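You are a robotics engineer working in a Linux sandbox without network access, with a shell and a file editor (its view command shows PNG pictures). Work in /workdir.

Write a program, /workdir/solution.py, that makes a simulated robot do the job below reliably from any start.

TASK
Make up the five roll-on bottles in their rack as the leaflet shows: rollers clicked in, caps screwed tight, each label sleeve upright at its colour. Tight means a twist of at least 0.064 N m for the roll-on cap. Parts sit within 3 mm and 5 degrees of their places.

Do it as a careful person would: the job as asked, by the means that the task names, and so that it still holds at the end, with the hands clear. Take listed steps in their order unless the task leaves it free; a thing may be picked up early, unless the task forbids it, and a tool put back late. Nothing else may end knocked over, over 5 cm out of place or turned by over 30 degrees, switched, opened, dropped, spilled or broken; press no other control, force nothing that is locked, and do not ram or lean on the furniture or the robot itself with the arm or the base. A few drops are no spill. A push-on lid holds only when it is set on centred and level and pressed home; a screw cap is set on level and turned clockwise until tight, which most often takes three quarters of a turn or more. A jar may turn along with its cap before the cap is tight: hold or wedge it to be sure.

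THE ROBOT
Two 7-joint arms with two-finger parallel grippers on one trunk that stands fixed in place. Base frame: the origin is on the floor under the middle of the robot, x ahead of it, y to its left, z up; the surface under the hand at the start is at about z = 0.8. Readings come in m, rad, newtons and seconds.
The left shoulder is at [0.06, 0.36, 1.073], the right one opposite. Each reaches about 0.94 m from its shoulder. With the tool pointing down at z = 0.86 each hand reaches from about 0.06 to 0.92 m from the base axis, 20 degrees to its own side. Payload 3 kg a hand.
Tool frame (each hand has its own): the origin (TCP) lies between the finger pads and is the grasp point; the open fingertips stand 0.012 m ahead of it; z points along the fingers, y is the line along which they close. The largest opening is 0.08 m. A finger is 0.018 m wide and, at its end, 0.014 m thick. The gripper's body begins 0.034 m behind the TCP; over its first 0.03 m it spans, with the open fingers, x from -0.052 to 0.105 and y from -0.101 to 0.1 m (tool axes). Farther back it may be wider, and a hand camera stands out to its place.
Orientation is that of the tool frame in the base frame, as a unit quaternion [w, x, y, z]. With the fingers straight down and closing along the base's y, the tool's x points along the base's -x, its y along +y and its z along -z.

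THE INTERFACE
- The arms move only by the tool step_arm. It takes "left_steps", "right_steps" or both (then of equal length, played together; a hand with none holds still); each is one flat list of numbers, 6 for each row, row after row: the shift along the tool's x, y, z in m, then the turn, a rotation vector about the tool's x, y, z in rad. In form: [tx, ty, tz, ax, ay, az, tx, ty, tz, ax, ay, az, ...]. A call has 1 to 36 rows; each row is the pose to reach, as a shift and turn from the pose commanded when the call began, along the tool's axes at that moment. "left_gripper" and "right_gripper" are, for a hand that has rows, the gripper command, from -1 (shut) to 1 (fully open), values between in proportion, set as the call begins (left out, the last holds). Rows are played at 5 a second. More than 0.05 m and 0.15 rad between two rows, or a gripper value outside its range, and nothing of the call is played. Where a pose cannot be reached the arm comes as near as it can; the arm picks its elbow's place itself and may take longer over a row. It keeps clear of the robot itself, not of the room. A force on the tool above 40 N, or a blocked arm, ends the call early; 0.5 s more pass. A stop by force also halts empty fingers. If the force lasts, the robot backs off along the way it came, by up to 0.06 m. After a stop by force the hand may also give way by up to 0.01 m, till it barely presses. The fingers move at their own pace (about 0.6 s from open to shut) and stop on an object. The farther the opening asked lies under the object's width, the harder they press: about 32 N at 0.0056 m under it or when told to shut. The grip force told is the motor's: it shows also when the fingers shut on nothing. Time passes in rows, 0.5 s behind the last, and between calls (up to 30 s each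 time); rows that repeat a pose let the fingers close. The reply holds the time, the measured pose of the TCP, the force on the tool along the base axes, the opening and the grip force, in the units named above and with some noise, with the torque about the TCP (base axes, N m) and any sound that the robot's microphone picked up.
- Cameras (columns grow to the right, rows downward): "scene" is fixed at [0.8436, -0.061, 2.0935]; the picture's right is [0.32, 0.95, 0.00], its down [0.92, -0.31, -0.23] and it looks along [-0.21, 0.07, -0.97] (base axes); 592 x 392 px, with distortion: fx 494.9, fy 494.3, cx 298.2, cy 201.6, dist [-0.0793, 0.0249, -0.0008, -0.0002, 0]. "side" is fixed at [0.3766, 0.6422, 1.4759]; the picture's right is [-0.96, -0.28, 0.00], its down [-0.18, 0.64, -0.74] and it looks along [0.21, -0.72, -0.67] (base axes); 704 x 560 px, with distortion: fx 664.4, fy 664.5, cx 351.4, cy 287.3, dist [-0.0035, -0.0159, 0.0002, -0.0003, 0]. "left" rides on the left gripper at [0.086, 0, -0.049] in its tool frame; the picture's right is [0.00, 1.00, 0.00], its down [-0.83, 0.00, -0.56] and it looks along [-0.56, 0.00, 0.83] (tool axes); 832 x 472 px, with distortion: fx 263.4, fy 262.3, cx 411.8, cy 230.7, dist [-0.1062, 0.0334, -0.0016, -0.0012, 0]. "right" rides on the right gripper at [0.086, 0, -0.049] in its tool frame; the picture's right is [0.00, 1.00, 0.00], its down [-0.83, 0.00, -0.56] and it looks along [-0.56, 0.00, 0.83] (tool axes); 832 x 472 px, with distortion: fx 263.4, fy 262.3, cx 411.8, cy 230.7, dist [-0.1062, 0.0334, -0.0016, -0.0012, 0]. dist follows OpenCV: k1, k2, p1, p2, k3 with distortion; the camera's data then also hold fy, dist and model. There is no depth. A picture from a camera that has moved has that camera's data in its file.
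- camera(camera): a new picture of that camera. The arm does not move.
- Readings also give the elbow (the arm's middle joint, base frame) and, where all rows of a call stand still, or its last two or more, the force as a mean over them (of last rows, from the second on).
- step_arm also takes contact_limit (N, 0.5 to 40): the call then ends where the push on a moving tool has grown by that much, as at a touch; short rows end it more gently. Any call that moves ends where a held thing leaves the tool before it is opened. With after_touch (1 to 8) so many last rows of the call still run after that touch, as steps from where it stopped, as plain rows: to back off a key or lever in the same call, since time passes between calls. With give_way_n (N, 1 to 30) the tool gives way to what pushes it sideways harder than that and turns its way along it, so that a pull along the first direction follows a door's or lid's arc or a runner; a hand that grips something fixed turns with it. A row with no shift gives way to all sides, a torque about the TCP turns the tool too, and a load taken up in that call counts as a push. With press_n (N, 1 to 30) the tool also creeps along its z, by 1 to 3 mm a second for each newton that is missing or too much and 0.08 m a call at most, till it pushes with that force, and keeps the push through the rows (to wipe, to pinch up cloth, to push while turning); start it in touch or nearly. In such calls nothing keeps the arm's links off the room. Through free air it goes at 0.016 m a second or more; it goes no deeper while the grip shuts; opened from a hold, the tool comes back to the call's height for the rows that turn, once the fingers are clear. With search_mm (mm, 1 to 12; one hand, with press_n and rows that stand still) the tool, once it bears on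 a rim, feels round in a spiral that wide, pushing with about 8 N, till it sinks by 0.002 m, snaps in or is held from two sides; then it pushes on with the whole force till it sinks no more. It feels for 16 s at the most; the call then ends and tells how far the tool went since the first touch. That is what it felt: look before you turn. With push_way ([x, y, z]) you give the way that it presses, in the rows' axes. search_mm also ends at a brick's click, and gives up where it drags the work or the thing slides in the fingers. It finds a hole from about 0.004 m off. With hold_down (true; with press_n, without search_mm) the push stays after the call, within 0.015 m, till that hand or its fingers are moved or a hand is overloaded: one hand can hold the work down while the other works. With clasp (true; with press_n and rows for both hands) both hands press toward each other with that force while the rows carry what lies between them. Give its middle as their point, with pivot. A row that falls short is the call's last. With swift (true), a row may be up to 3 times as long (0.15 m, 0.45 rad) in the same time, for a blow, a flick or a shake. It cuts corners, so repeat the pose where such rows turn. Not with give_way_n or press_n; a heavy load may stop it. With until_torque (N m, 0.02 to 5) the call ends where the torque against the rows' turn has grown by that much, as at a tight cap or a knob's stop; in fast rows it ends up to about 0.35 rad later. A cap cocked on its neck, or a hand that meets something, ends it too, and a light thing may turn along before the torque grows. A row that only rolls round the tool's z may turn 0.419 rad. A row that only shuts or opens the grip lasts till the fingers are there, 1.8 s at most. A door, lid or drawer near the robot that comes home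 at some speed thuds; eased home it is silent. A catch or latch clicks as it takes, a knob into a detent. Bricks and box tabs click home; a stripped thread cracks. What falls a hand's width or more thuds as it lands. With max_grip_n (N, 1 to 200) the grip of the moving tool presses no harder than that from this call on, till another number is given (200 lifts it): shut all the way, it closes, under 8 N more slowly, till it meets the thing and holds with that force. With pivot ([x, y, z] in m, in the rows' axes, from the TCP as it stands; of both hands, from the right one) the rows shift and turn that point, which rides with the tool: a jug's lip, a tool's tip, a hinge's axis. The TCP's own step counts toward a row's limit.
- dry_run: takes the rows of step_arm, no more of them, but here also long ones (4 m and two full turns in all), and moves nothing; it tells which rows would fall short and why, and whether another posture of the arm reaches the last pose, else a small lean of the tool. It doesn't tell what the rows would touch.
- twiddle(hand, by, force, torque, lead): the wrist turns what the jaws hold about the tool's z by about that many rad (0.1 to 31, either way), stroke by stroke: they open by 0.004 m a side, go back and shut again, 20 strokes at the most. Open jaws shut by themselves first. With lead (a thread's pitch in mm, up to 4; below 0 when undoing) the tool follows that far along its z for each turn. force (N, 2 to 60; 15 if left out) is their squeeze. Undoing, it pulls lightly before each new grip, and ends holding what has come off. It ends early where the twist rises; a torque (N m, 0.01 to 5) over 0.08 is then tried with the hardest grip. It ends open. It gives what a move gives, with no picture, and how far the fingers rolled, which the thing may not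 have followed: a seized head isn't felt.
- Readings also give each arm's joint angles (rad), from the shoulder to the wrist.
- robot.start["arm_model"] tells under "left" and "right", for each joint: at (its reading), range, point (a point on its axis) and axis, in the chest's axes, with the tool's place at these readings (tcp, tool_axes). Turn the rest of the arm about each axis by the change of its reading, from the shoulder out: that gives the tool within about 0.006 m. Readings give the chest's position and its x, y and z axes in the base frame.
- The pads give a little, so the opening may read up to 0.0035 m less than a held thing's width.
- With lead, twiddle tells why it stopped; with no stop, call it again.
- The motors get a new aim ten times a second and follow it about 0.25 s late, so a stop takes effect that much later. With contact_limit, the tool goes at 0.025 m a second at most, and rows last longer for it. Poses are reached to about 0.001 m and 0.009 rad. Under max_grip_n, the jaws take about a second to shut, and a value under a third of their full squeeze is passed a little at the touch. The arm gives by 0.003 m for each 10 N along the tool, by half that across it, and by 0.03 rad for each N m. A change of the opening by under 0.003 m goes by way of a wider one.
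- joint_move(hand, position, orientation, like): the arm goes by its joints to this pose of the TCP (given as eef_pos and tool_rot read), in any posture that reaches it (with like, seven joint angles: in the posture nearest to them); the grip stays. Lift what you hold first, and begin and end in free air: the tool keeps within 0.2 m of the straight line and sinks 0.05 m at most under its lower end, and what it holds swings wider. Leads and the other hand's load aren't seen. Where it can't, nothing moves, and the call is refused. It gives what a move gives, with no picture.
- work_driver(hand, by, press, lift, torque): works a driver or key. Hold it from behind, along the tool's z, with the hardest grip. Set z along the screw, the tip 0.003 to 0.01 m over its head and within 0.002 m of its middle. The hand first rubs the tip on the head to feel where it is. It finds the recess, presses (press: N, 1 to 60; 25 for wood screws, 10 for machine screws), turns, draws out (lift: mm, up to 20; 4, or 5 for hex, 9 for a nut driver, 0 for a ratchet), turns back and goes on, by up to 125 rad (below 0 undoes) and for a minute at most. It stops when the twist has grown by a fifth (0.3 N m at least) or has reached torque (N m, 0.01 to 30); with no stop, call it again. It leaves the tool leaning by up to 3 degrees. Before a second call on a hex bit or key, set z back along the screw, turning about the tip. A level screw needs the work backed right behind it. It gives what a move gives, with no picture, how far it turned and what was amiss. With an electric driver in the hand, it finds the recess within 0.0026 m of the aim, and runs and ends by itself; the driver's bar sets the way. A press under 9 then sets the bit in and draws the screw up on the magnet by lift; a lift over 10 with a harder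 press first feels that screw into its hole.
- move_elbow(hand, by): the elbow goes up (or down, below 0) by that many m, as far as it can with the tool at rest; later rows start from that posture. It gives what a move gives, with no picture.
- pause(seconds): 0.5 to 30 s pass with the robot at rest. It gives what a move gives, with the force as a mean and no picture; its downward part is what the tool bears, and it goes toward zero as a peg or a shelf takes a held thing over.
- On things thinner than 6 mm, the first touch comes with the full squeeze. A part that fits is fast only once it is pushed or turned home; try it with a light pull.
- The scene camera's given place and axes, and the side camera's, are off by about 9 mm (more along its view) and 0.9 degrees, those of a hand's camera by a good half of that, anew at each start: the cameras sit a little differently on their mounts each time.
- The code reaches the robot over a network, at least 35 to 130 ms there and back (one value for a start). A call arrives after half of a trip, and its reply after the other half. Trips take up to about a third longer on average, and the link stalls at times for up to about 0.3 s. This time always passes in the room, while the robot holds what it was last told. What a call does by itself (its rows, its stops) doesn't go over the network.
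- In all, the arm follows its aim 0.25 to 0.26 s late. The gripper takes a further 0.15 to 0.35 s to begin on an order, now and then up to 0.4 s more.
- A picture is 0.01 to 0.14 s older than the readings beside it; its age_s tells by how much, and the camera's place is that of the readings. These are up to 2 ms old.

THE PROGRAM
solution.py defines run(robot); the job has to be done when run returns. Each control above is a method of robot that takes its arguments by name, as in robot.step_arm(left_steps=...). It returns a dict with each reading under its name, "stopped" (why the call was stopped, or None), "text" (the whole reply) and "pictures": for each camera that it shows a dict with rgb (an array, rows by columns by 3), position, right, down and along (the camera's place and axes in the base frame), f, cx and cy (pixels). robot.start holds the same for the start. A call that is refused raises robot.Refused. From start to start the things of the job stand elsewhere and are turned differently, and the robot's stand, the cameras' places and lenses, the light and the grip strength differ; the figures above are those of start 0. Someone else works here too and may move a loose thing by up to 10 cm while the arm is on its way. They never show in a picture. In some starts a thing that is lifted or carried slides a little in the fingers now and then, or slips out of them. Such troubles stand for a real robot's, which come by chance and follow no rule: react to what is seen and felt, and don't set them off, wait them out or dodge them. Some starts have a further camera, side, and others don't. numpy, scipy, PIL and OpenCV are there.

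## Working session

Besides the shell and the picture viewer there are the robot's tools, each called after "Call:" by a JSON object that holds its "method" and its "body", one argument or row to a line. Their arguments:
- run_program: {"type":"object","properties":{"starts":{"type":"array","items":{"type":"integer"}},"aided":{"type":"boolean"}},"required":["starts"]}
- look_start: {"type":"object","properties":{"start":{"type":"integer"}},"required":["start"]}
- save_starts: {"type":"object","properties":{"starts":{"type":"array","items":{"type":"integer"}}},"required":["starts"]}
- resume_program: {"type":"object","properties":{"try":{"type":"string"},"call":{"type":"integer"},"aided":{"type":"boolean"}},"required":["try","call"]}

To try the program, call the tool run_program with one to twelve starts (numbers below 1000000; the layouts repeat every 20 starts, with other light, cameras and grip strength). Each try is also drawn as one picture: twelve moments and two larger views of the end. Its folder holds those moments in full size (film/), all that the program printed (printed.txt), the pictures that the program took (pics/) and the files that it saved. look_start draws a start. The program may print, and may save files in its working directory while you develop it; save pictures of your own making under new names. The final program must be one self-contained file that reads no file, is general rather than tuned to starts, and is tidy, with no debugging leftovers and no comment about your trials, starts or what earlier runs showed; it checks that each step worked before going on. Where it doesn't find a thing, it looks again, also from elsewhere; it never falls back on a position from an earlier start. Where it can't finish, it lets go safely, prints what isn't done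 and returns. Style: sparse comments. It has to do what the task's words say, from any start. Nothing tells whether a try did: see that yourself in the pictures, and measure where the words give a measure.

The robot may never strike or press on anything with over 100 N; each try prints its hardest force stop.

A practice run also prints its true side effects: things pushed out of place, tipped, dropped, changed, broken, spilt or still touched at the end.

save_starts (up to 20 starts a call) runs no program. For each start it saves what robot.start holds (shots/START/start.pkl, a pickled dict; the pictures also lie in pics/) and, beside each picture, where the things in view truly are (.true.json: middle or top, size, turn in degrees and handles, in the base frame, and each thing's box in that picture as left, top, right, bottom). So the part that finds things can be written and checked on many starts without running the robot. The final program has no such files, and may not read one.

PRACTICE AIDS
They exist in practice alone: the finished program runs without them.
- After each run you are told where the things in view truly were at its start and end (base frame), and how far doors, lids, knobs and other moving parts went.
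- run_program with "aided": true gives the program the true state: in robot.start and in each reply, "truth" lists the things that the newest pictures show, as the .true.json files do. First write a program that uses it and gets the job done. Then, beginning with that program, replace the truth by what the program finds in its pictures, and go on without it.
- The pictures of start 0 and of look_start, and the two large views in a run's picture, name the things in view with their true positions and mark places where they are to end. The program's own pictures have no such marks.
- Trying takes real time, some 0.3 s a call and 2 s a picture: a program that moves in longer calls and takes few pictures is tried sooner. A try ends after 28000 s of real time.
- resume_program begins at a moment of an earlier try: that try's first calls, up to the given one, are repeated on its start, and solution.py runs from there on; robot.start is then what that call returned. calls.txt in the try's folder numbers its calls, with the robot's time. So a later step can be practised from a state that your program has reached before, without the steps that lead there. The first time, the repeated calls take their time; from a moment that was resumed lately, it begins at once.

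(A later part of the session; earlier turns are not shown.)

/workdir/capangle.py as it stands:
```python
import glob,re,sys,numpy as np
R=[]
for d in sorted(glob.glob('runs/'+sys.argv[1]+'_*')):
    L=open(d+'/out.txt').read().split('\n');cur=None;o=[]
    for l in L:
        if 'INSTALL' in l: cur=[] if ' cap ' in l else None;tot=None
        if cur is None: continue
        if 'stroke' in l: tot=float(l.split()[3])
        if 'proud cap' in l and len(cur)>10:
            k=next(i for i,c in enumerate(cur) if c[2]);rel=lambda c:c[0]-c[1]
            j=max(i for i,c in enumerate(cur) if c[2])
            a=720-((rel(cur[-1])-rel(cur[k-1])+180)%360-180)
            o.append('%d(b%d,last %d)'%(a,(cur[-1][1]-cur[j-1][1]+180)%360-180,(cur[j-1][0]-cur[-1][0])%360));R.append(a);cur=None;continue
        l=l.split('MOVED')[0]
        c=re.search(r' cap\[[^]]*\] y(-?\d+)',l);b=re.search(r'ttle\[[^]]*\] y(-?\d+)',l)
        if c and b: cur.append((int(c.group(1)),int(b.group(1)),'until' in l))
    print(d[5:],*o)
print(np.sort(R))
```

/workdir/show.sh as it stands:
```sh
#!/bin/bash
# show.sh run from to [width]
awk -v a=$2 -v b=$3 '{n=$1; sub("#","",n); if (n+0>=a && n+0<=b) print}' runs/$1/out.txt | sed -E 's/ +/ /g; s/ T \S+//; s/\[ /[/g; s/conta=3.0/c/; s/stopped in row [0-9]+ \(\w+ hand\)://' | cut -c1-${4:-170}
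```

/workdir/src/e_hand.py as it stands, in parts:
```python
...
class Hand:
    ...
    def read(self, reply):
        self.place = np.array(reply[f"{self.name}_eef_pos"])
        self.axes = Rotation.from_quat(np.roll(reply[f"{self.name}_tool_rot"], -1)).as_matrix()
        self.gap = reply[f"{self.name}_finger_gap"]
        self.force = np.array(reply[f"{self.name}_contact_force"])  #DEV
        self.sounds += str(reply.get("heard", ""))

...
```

```bash
cd /workdir; grep -E 'SETBACK|INSTALL|RELAY|LEFT|FELL' runs/028_start76/out.txt | cut -c1-120; n=$(grep 'cap does not look' runs/028_start76/out.txt | head -1 | sed -E 's/#([0-9]+).*/\1/'); ./show.sh 028_start76 $((n-14)) $((n+4)) 240
```

```text
#37 p15 RELAY left pink [708.16 221.24 800.1 ] [677.65 175.15 800.1 ]
#44 p17 SETBACK the pink sleeve is not between the fingers
#62 p25 RELAY left pink [707.72 220.77 800.1 ] [677.65 175.15 800.1 ]
#74 p28 SETBACK the spot is not free
#121 p43 INSTALL left bottle 0 [686.82 427.58 800.1 ] [-0.  0. -1.]
#139 p47 INSTALL left bottle 1 [794.15 284.53 800.1 ] [-0.  0. -1.]
#160 p51 INSTALL left bottle 2 [679.65 363.09 800.1 ] [-0.  0. -1.]
#180 p55 INSTALL left bottle 3 [692.77 277.34 800.1 ] [-0.  0. -1.]
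#201 p59 INSTALL left bottle 4 [635.5  246.15 800.1 ] [-0.  0. -1.]
#226 p63 INSTALL left roller 0 [747.73 346.45 800.1 ] [-0.  0. -1.]
#250 p67 INSTALL left roller 1 [589.19 304.8  800.1 ] [-0.  0. -1.]
#269 p71 INSTALL left roller 2 [641.1  81.3 800.1] [-0.  0. -1.]
#293 p75 INSTALL left roller 3 [ 555.53 -115.48  800.1 ] [-0.  0. -1.]
#313 p79 RELAY right roller [ 706.69 -267.06  800.1 ] [ 667.1  -124.85  800.1 ]
#327 p82 INSTALL left roller 4 [ 667.1  -124.85  800.1 ] [-0.  0. -1.]
#353 p86 INSTALL left cap 0 [620.84 -97.71 800.1 ] [-0.  0. -1.]
#419 p90 INSTALL left cap 1 [ 637.75 -168.42  800.1 ] [-0.  0. -1.]
#477 p94 SETBACK the cap does not look right
#495 p102 LEFT RACK 1 ['bottle', 'roller', 'cap']
#495 p102 INSTALL left cap 1 [ 729.96 -138.86  800.1 ] [-0.2   0.   -0.98]
#514 p105 SETBACK nothing bears the cap
#522 p109 LEFT RACK 1 ['bottle', 'roller']
#522 p109 LEFT RACK 1 ['bottle']
#524 p109 SETBACK something is in the left hand's way
#555 p122 RELAY left cap [667.33 193.74 812.1 ] [617.1  231.51 812.1 ]
#562 p124 SETBACK something is in the way at the cap
#581 p132 RELAY right bottle [ 501.2  -531.84  800.1 ] [ 529.22 -263.82  800.1 ]
#583 p133 SETBACK the bottle is not where it was seen
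#601 p141 RELAY left cap [667.51 193.82 812.1 ] [644.01 252.31 812.1 ]
#615 p144 SETBACK a bottle is missing
#633 p152 SETBACK a bottle is missing
 463 t871 l [778.6 167. 887. ] -1.79 -0.00 F [-6.3 2.1 23.4] g22.7 press=22 until=0.1265 ttle[-1 1 -45] y-42 t2 sert[0 0 -7] y-55 t2 cap[0 0 -7] y-84 t2
 464 t872 l [777.6 167.3 887.4] -1.79 -0.00 F [0. 1.2 1.1] g22.7 press=1 ttle[-1 1 -45] y-42 t1 sert[0 1 -7] y-55 t1 cap[0 1 -6] y-84 t1
#464 p93 stroke 12.88 [777.6 167.3 887.4] None
 465 t874 l [777.6 167.3 887.3] -1.79 -0.00 F [0.1 0.4 -0.5] g30.5 ttle[1 0 -44] y-43 t4 sert[3 0 -6] y-55 t4 cap[3 0 -6] y-84 t4
 466 t879 l [776.1 167.7 888.4] 0.74 -0.00 F [0.5 0.3 -1.1] g30.5 ttle[0 0 -45] y102 t4 sert[-2 2 -7] y89 t4 cap[-2 2 -6] y61 t4
 467 t881 l [774.9 167.4 890.1] 1.50 0.00 F [0.8 -0.2 -0.8] g30.5 ttle[0 1 -45] y145 t5 sert[-3 0 -7] y132 t5 cap[-3 0 -6] y104 t5
 468 t882 l [775.3 167.4 890.6] 1.50 -0.00 F [-0.1 0. -1. ] g30.5 ttle[0 1 -45] y145 t4 sert[-3 0 -7] y132 t4 cap[-3 0 -6] y104 t4
 469 t884 l [775.3 167.4 890.5] 1.50 -0.00 F [0.2 -1.4 -0.6] g22.8 ttle[1 0 -45] y145 t1 sert[0 0 -7] y132 t1 cap[0 0 -6] y104 t1
 470 t886 l [777.2 167.4 887.5] 1.30 -0.00 F [-0.4 0. 2.5] g22.6 press=18 until=0.11  the torque grew by the amount asked; the commanded pose is now the measured one ttle[1 0 -45] y140 t1 sert[0 0 -7] y127 t1 cap[0 0 -6] y93 t1
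 471 t888 l [778.1 167.3 887.3] 1.29 -0.01 F [-1. -0.8 3.6] g22.6 press=22 until=0.1265  the torque grew by the amount asked; the commanded pose is now the measured one ttle[0 0 -45] y139 t0 sert[0 0 -7] y126 t0 cap[0 0 -7] y92 t0
#471 p93 stroke 13.1 [778.1 167.3 887.3]  the torque grew by the amount asked; the commanded pose is now the measured one
 472 t891 l [779. 167.4 886.8] 1.29 -0.00 F [1. 0.2 -0.3] g47.0 ttle[-7 2 -44] y140 t6 sert[-11 3 -6] y127 t6 cap[-11 3 -6] y93 t6
 473 t892 l [775.3 166.9 922.2] 1.29 -0.01 F [-0.2 0.3 0. ] g47.5 ttle[-10 2 -45] y140 t2 sert[-11 3 -7] y127 t2 cap[-11 3 -7] y93 t2
 474 t894 l [775.3 166.9 921.8] 1.29 -0.01 F [-0.9 0.3 -0.3] g23.1 ttle[1 -1 -46] y140 t1 sert[0 0 -8] y127 t1 cap[0 0 -7] y92 t1
 475 t896 l [775.1 168.4 907.4] 1.29 0.00 F [0.6 0. -0.1] g23.1 conta=3  CONTACT ttle[1 0 -45] y140 t1 sert[0 0 -7] y127 t1 cap[0 0 -7] y92 t1
#475 p93 proud cap -0.7
 476 t899 l [775.6 167.9 923.1] -0.00 -0.01 F [1.1 -0.4 -0.2] g49.8 ttle[-2 12 -45] y66 t2 sert[-1 13 -7] y53 t2 cap[-1 13 -7] y19 t2
#477 p94 rack [-2.05 1.3 0. ] 1.13
#477 p94 seated cap 1 0.02
#477 p94 SETBACK the cap does not look right
 478 t900 l [775.6 167.7 922.9] 0.00 -0.01 F [-0.5 -0.3 -0.3] g54.0 ttle[-2 13 -45] y66 t2 sert[-1 15 -7] y53 t2 cap[-1 15 -7] y19 t2
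 479 t904 l [651.1 349.8 968.8] 0.40 0.00 F [0.1 -0.1 -0.8] g79.5 MOVED roll-on bottle[0.639, 0.374, 0.923] y89 t2 MOVED roller insert[0.639, 0.376, 0.961] y76 t2 MOVED roll-on cap[0.639, 0.376, 0.962] y42 t2
 481 t906 l [649.7 209. 970. ] 0.40 0.00 F [-0.4 0. 0.1] g79.5 MOVED roll-on bottle[0.638, 0.234, 0.925] y88 t2 MOVED roller insert[0.638, 0.235, 0.963] y76 t2 MOVED roll-on cap[0.638, 0.235, 0.963] y41 t2
```

```bash
cd /workdir && cat tmp/ps4.txt | awk '{n++} /FAIL|\{/{print} END{print n}' | cut -c1-220; python - 028 < capangle.py | tail -2
```

```text
303 FAIL spare -99 relays 0 range 99 pulls [] 1s {'Setback: the rack is out of reach.': 7, 'Not done: bottle at purple, bottle at green, bottle at yello': 1}
315 FAIL spare 29 relays 0 range 28 pulls [] 56s {'Setback: a cap is out of reach.': 7, 'Not done: cap at blue, sleeve at purple, sleeve at green, sl': 1}
357 FAIL spare -99 relays 0 range 99 pulls [] 1s {'Setback: the rack is out of reach.': 7, 'Not done: bottle at purple, bottle at green, bottle at yello': 1}
394 FAIL spare 29 relays 1 range 28 pulls [] 58s {'Setback: a sleeve is out of reach.': 7, 'Not done: sleeve at yellow': 1}
402 FAIL spare 25 relays 2 range 23 pulls [] 41s {'Setback: a cap is out of reach.': 7, 'Not done: cap at purple, sleeve at purple, sleeve at green, ': 1}
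435 FAIL spare 29 relays 0 range 29 pulls [] 42s {'Setback: a cap is out of reach.': 7, 'Not done: cap at pink, sleeve at purple, sleeve at green, sl': 1}
438 FAIL spare -2 relays 0 range 99 pulls [(11, 0)] 34s {'Setback: a roller is out of reach.': 7, 'Not done: roller at pink, cap at purple, cap at green, cap a': 1}
453 FAIL spare 24 relays 1 range 99 pulls [] 47s {'Setback: a roller is out of reach.': 7, 'Not done: roller at yellow, cap at purple, cap at green, cap': 1}
462 FAIL spare 27 relays 0 range 99 pulls [] 25s {'Setback: a bottle is out of reach.': 6, 'Not done: bottle at pink, roller at purple, roller at green,': 1}
200
[717 718 719 719 719 719 719 720 720 720 720 720 720 720 720 720 720 720
 721 721]
```

```bash
cd /workdir && ./show.sh 028_start76 419 464 240 | sed -E 's/sert\[[^]]*\] y-?[0-9]+ t[0-9]+//; s/the torque grew.*measured one/TORQUE/'; n=$(grep -E 'SETBACK' runs/016_start41/out.txt | head -5); echo "$n"
```

```text
#419 p90 rack [1.57 0.41 0. ] -0.43
#419 p90 seated cap 0 0.83
#419 p90 INSTALL left cap 1 [637.75 -168.42 800.1 ] [-0. 0. -1.]
 420 t782 l [638.6 -169.6 923.3] -0.00 -0.00 F [0.6 -0.4 -0.4] g31.0 cap[-2 1 -107] y-106 t0
#421 p91 sight cap [636.67 -168.67 800.1 ] [-1.08 -0.26 0. ] 1.04
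 422 t784 l [635.1 -168.4 851.8] -0.00 -0.00 F [-0.4 0.2 0.3] g31.0 cap[2 -1 -36] y-106 t0
 423 t785 l [636.6 -168.5 851.7] -0.00 -0.00 F [0. 0. -1.] g31.0 cap[0 -1 -36] y-106 t0
 424 t787 l [636.1 -168.2 824.3] -0.00 -0.00 F [0.7 -0.2 0. ] g31.0 c cap[1 -1 -8] y-106 t0
#425 p92 between cap 1.1
 426 t788 l [636.2 -168.3 824.3] 0.01 0.00 F [0.2 0.3 -0.4] g31.0 cap[1 -1 -8] y-106 t0
 427 t789 l [636.8 -168.6 823.7] -0.00 -0.00 F [-0.6 -0.3 -0.4] g31.0 cap[0 0 -8] y-106 t0
 428 t791 l [636.9 -168.6 823.6] -0.00 -0.00 F [-0.4 -0.1 0.1] g22.8 cap[0 0 -8] y-106 t0
#428 p92 load [0.23 0. 23.5 ] [-0. 0. -1.] 22.8
 429 t796 l [767.3 146.7 934.5] 0.68 -0.00 F [0. -0.8 0.1] g22.8 cap[0 0 -8] y-67 t0
 430 t796 l [776. 168.4 931.9] 0.74 0.00 F [-0.9 0.1 -0.9] g22.8 ttle[0 -1 -90] y-16 t0  cap[0 1 -8] y-63 t0
#431 p93 rack [-0.52 -0.44 0. ] -0.06
#431 p93 held cap 0.02 0.91 22.8
 432 t798 l [774.9 166.8 918.8] 0.73 0.00 F [-1. 0.6 -0.1] g22.8 c ttle[1 0 -77] y-16 t0  cap[0 0 -8] y-63 t0
 433 t799 l [775.7 167.5 917.8] 0.73 0.00 F [-0.7 -0.1 -0.2] g22.8 ttle[0 -1 -76] y-16 t0  cap[0 1 -8] y-63 t0
 434 t800 l [775.7 167.4 917.9] 0.73 0.00 F [0. 0.1 -0.1] g22.8 ttle[0 0 -76] y-16 t0  cap[0 0 -8] y-63 t0
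 435 t801 l [775.7 167.7 918.8] 0.73 -0.01 F [-0.4 -0.6 -0.4] g22.8 ttle[0 -1 -77] y-16 t0  cap[0 0 -8] y-64 t1
 436 t804 l [775.5 168.6 894.5] 0.73 0.00 F [-0.1 0.2 0.1] g22.8 c  CONTACT ttle[1 -1 -52] y-16 t0  cap[0 -1 -8] y-63 t0
#436 p93 short -0.1
 437 t806 l [775.4 168.6 894.5] 0.73 0.00 F [1. -0.5 0.3] g31.1 ttle[1 -1 -52] y-16 t0  cap[1 -1 -8] y-63 t0
 438 t808 l [776.1 167.5 895.7] 1.50 -0.00 F [0.5 0.7 0.8] g31.1 ttle[0 1 -54] y-16 t0  cap[0 1 -10] y-63 t0
 439 t809 l [775.3 168. 896.6] 1.50 0.01 F [-0.6 0.2 0.4] g31.1 ttle[1 0 -55] y-16 t0  cap[1 0 -11] y-63 t0
 440 t811 l [775.2 168.1 896.6] 1.50 0.01 F [-0.5 0. 0.3] g22.9 ttle[1 0 -55] y-16 t0  cap[0 0 -10] y-63 t0
 441 t816 l [775.8 167.8 894.7] -1.70 -0.00 F [0. 1. 7.] g22.9 press=7 until=0.11 ttle[0 0 -53] y-19 t0  cap[0 -1 -10] y114 t1
 442 t817 l [775.1 167.6 895. ] -1.70 -0.00 F [0.8 0.8 1.5] g22.9 press=1 ttle[0 0 -53] y-19 t1  cap[0 -1 -10] y114 t1
#442 p93 stroke 3.2 [775.1 167.6 895. ] None
 443 t819 l [775.1 167.6 895. ] -1.70 -0.00 F [-0.6 0.3 -0.7] g31.3 ttle[0 0 -53] y-19 t0  cap[0 0 -10] y114 t0
 444 t824 l [775.3 168.2 894.2] 0.86 -0.01 F [0.3 0.2 0.7] g31.3 ttle[0 0 -52] y-19 t0  cap[0 0 -9] y114 t0
 445 t825 l [774.8 167.2 895.5] 1.50 0.00 F [-0.1 0.1 -0.1] g31.3 ttle[0 1 -53] y-19 t0  cap[0 1 -10] y114 t0
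 446 t826 l [775.6 167.9 894.2] 1.50 0.00 F [0.7 0.1 0.1] g31.3 ttle[-1 0 -52] y-19 t0  cap[-1 0 -9] y114 t0
 447 t828 l [775.6 167.9 894.3] 1.50 0.00 F [-1.2 0.1 0.1] g23.2 ttle[-1 0 -52] y-19 t0  cap[0 0 -9] y114 t0
 448 t833 l [776. 167.5 892.6] -1.70 0.00 F [-0.9 -0.4 6.9] g23.2 press=7 until=0.11 ttle[0 1 -51] y-24 t1  cap[0 1 -10] y-69 t1
 449 t835 l [776.1 167.4 892.8] -1.70 -0.00 F [-0.4 -0.6 0.2] g23.2 press=1 ttle[0 1 -51] y-24 t0  cap[0 1 -9] y-69 t1
#449 p93 stroke 6.39 [776.1 167.4 892.8] None
 450 t836 l [776.2 167.4 892.8] -1.70 -0.00 F [0.6 -0.2 0.2] g31.1 ttle[1 1 -51] y-24 t0  cap[1 1 -10] y-70 t0
 451 t841 l [775.5 167.5 892.8] 0.86 0.00 F [0.2 -0.5 -0.5] g31.1 ttle[2 1 -51] y-24 t0  cap[2 1 -10] y-70 t0
 452 t843 l [775.4 168.2 893. ] 1.50 0.00 F [-0.5 0.7 0. ] g31.1 ttle[2 0 -51] y-24 t0  cap[2 0 -10] y-70 t0
 453 t844 l [775.4 168.1 893.1] 1.50 0.00 F [-0.1 0. 0.7] g31.1 ttle[2 0 -51] y-24 t0  cap[2 0 -10] y-70 t0
 454 t846 l [774.9 167.4 893.2] 1.50 0.00 F [0.3 0.4 -0.3] g22.9 ttle[1 1 -51] y-24 t1  cap[0 1 -9] y-70 t1
 455 t850 l [776.1 168.3 891. ] -1.71 0.00 F [0.6 0.4 5.3] g22.9 press=7 until=0.11 ttle[0 0 -49] y-27 t1  cap[0 -1 -9] y106 t0
 456 t852 l [775.5 168. 891.2] -1.71 0.00 F [0.8 0.4 3.7] g22.9 press=1 ttle[0 -1 -49] y-27 t0  cap[0 -1 -9] y106 t0
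#456 p93 stroke 9.6 [775.5 168. 891.2] None
 457 t854 l [775.3 168. 890.8] -1.71 0.00 F [0. -0.5 0.3] g31.1 ttle[0 0 -49] y-27 t0  cap[0 0 -9] y106 t0
 458 t858 l [775. 167.4 891.3] 0.86 0.00 F [0.5 0.7 -0.5] g31.1 ttle[0 1 -49] y-27 t0  cap[0 1 -9] y106 t0
 459 t860 l [775.6 167.1 891.8] 1.49 -0.00 F [-0.1 -0.2 -0.2] g31.1 ttle[-1 1 -50] y-27 t0  cap[-1 1 -10] y106 t0
 460 t861 l [775.1 167.6 891.7] 1.50 -0.00 F [0.7 -0.3 0.5] g31.1 ttle[0 0 -50] y-27 t0  cap[0 0 -10] y106 t0
 461 t863 l [775.1 167.5 891.7] 1.50 0.01 F [0.9 -0.3 0.1] g22.8 ttle[0 1 -50] y-27 t0  cap[0 1 -10] y106 t0
 462 t868 l [776.8 167.1 889.5] -1.69 -0.00 F [0.8 0.7 0.7] g23.3 press=18 until=0.11  TORQUE ttle[0 1 -47] y-37 t1  cap[0 0 -8] y-77 t1
 463 t871 l [778.6 167. 887. ] -1.79 -0.00 F [-6.3 2.1 23.4] g22.7 press=22 until=0.1265 ttle[-1 1 -45] y-42 t2  cap[0 0 -7] y-84 t2
 464 t872 l [777.6 167.3 887.4] -1.79 -0.00 F [0. 1.2 1.1] g22.7 press=1 ttle[-1 1 -45] y-42 t1  cap[0 1 -6] y-84 t1
#464 p93 stroke 12.88 [777.6 167.3 887.4] None
#693 p112 SETBACK the blue sleeve is not where it was seen
```

```bash
cd /workdir && grep -n -E 'stroke|proud cap|INSTALL.*cap' runs/016_start41/out.txt | cut -c1-100 | head -30; cat > wedge.py <<'E'
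import glob,re,sys,numpy as np
R=[]
for d in sorted(glob.glob('runs/'+sys.argv[1]+'_*')):
    L=[l.split('MOVED')[0] for l in open(d+'/out.txt').read().split('\n') if l[:1]==' ']
    for k,l in enumerate(L[:-3]):
        if 'press' in l and 'press' not in L[k+1]:
            j=k
            while 'press' in L[j]: j-=1
            g=lambda l:re.search(r'\[ *(\S+) +(\S+) +([\d.]+) *\] (\S+)',l).groups()
            b=re.search(r'ttle\[[^]]*\] y(-?\d+) t(\d+)',L[k+1]);c=re.search(r' cap\[[^]]*\] y(-?\d+)',l)
            b2=re.search(r'ttle\[[^]]*\] y(-?\d+) t(\d+)',L[k+2])
            if b and b2: R.append((d[5:],int(l.split()[0]),int(b.group(2)),(int(b2.group(1))-int(b.group(1))+180)%360-180,round(float(g(L[j])[2])-float(g(l)[2])-(float(g(L[j])[3])-float(g(l)[3]))*.477,1),c and round((np.degrees(float(g(l)[3]))-int(c.group(1)))%180),float(re.search(r' g([\d.]+)',l).group(1)),re.search(r'press=(\d+)',L[j+1]).group(1)))
print(len(R))
for r in R:
    if r[2]>=2 or abs(r[3])>8: print(r)
print('slide pct',np.percentile([r[4] for r in R],[5,50,90,97,100]))
P=sorted((r[5],r[6]) for r in R if r[5] is not None)
for n in (8,10,12,14,16,18,20,24):
    a=np.radians([p[0]*n for p in P]);g=np.array([p[1] for p in P]);print(n,abs(((g-g.mean())*np.exp(1j*a)).mean()).round(3),abs(np.exp(1j*a).mean()).round(2))
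E
python - '0[12][06138]' < wedge.py 2>&1 | tail -40
```

```text
356:#291 p71 INSTALL left cap 0 [ 684.94 -108.37  800.1 ] [-0.  0. -1.]
392:#322 p75 stroke 3.2 [735.6 201.1 894.3] None
400:#329 p75 stroke 6.39 [735.7 200.7 894.1] None
407:#335 p75 stroke 9.59 [735.8 200.4 892.3] None
415:#342 p75 stroke 12.72 [735.8 200.7 887.9] stopped in row 22 (left hand): the torque grew by the 
420:#346 p75 proud cap 10.9 snapsnapsnapsnapsnap
424:#348 p76 INSTALL left cap 1 [ 599.68 -134.03  800.1 ] [-0.  0. -1.]
458:#377 p80 stroke 3.1 [732.6 150.6 894.5] None
468:#386 p80 stroke 6.2 [733.  150.5 892.3] None
476:#393 p80 stroke 9.3 [733.2 150.5 890.7] None
483:#399 p80 stroke 12.4 [733.4 150.8 889.9] None
494:#409 p80 stroke 12.66 [734.8 149.9 888.2] stopped in row 8 (left hand): the torque grew by the a
499:#413 p80 proud cap 0.7 snapsnapsnapsnapsnap
503:#415 p81 INSTALL left cap 2 [547.08 -50.63 800.1 ] [-0.  0. -1.]
537:#444 p85 stroke 3.0 [731.  100.  894.6] None
549:#455 p85 stroke 6.0 [730.6 100.2 893.2] None
561:#466 p85 stroke 8.99 [730.4 100.6 892.6] None
568:#472 p85 stroke 11.99 [731.2 100.6 891.2] None
576:#479 p85 stroke 12.66 [731.3 100.3 889.2] stopped in row 10 (left hand): the torque grew by the 
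581:#483 p85 proud cap 0.8 snapsnapsnapsnapsnap
585:#485 p86 INSTALL right cap 4 [ 643.63 -306.2   800.1 ] [-0.  0. -1.]
621:#516 p90 stroke 2.89 [725.8   0.6 894.6] None
633:#527 p90 stroke 5.79 [725.4   0.7 894.3] None
645:#538 p90 stroke 8.69 [725.3   0.6 891.5] None
653:#545 p90 stroke 11.59 [726.1   1.1 890.7] None
664:#555 p90 stroke 12.7 [726.2   1.2 889.6] stopped in row 12 (right hand): the torque grew by the 
669:#559 p90 proud cap 0.7 
673:#561 p91 INSTALL right cap 3 [ 721.9  -208.27  800.1 ] [-0.  0. -1.]
699:#582 p95 stroke 2.9 [729.   51.1 894.8] None
707:#589 p95 stroke 5.79 [729.2  51.2 893.6] None
Traceback (most recent call last):
  File "<stdin>", line 4, in <module>
FileNotFoundError: [Errno 2] No such file or directory: 'runs/013_start101/out.txt'
```

```bash
cd /workdir && ls && wc -l src/*.py
```

```text
ba0.py
base.py
build.py
capangle.py
dev.py
ds.py
ed.py
ends.py
exp.py
geo.py
layouts.py
lint.py
mont.py
pics
plansim.py
rackfit0.py
rackfit1.py
runs
seq.py
shots
show.sh
slides.py
solution.py
src
src_v2
src_v3
src_v4
src_v5
start0
t_det.py
t_fallen.py
t_find.py
t_rack.py
tmp
wedge.py
   82 src/a_head.py
  121 src/b_view.py
  143 src/c_rack.py
  241 src/d_parts.py
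  212 src/e_hand.py
  185 src/f_bench.py
  526 src/g_job.py
 1510 total
```

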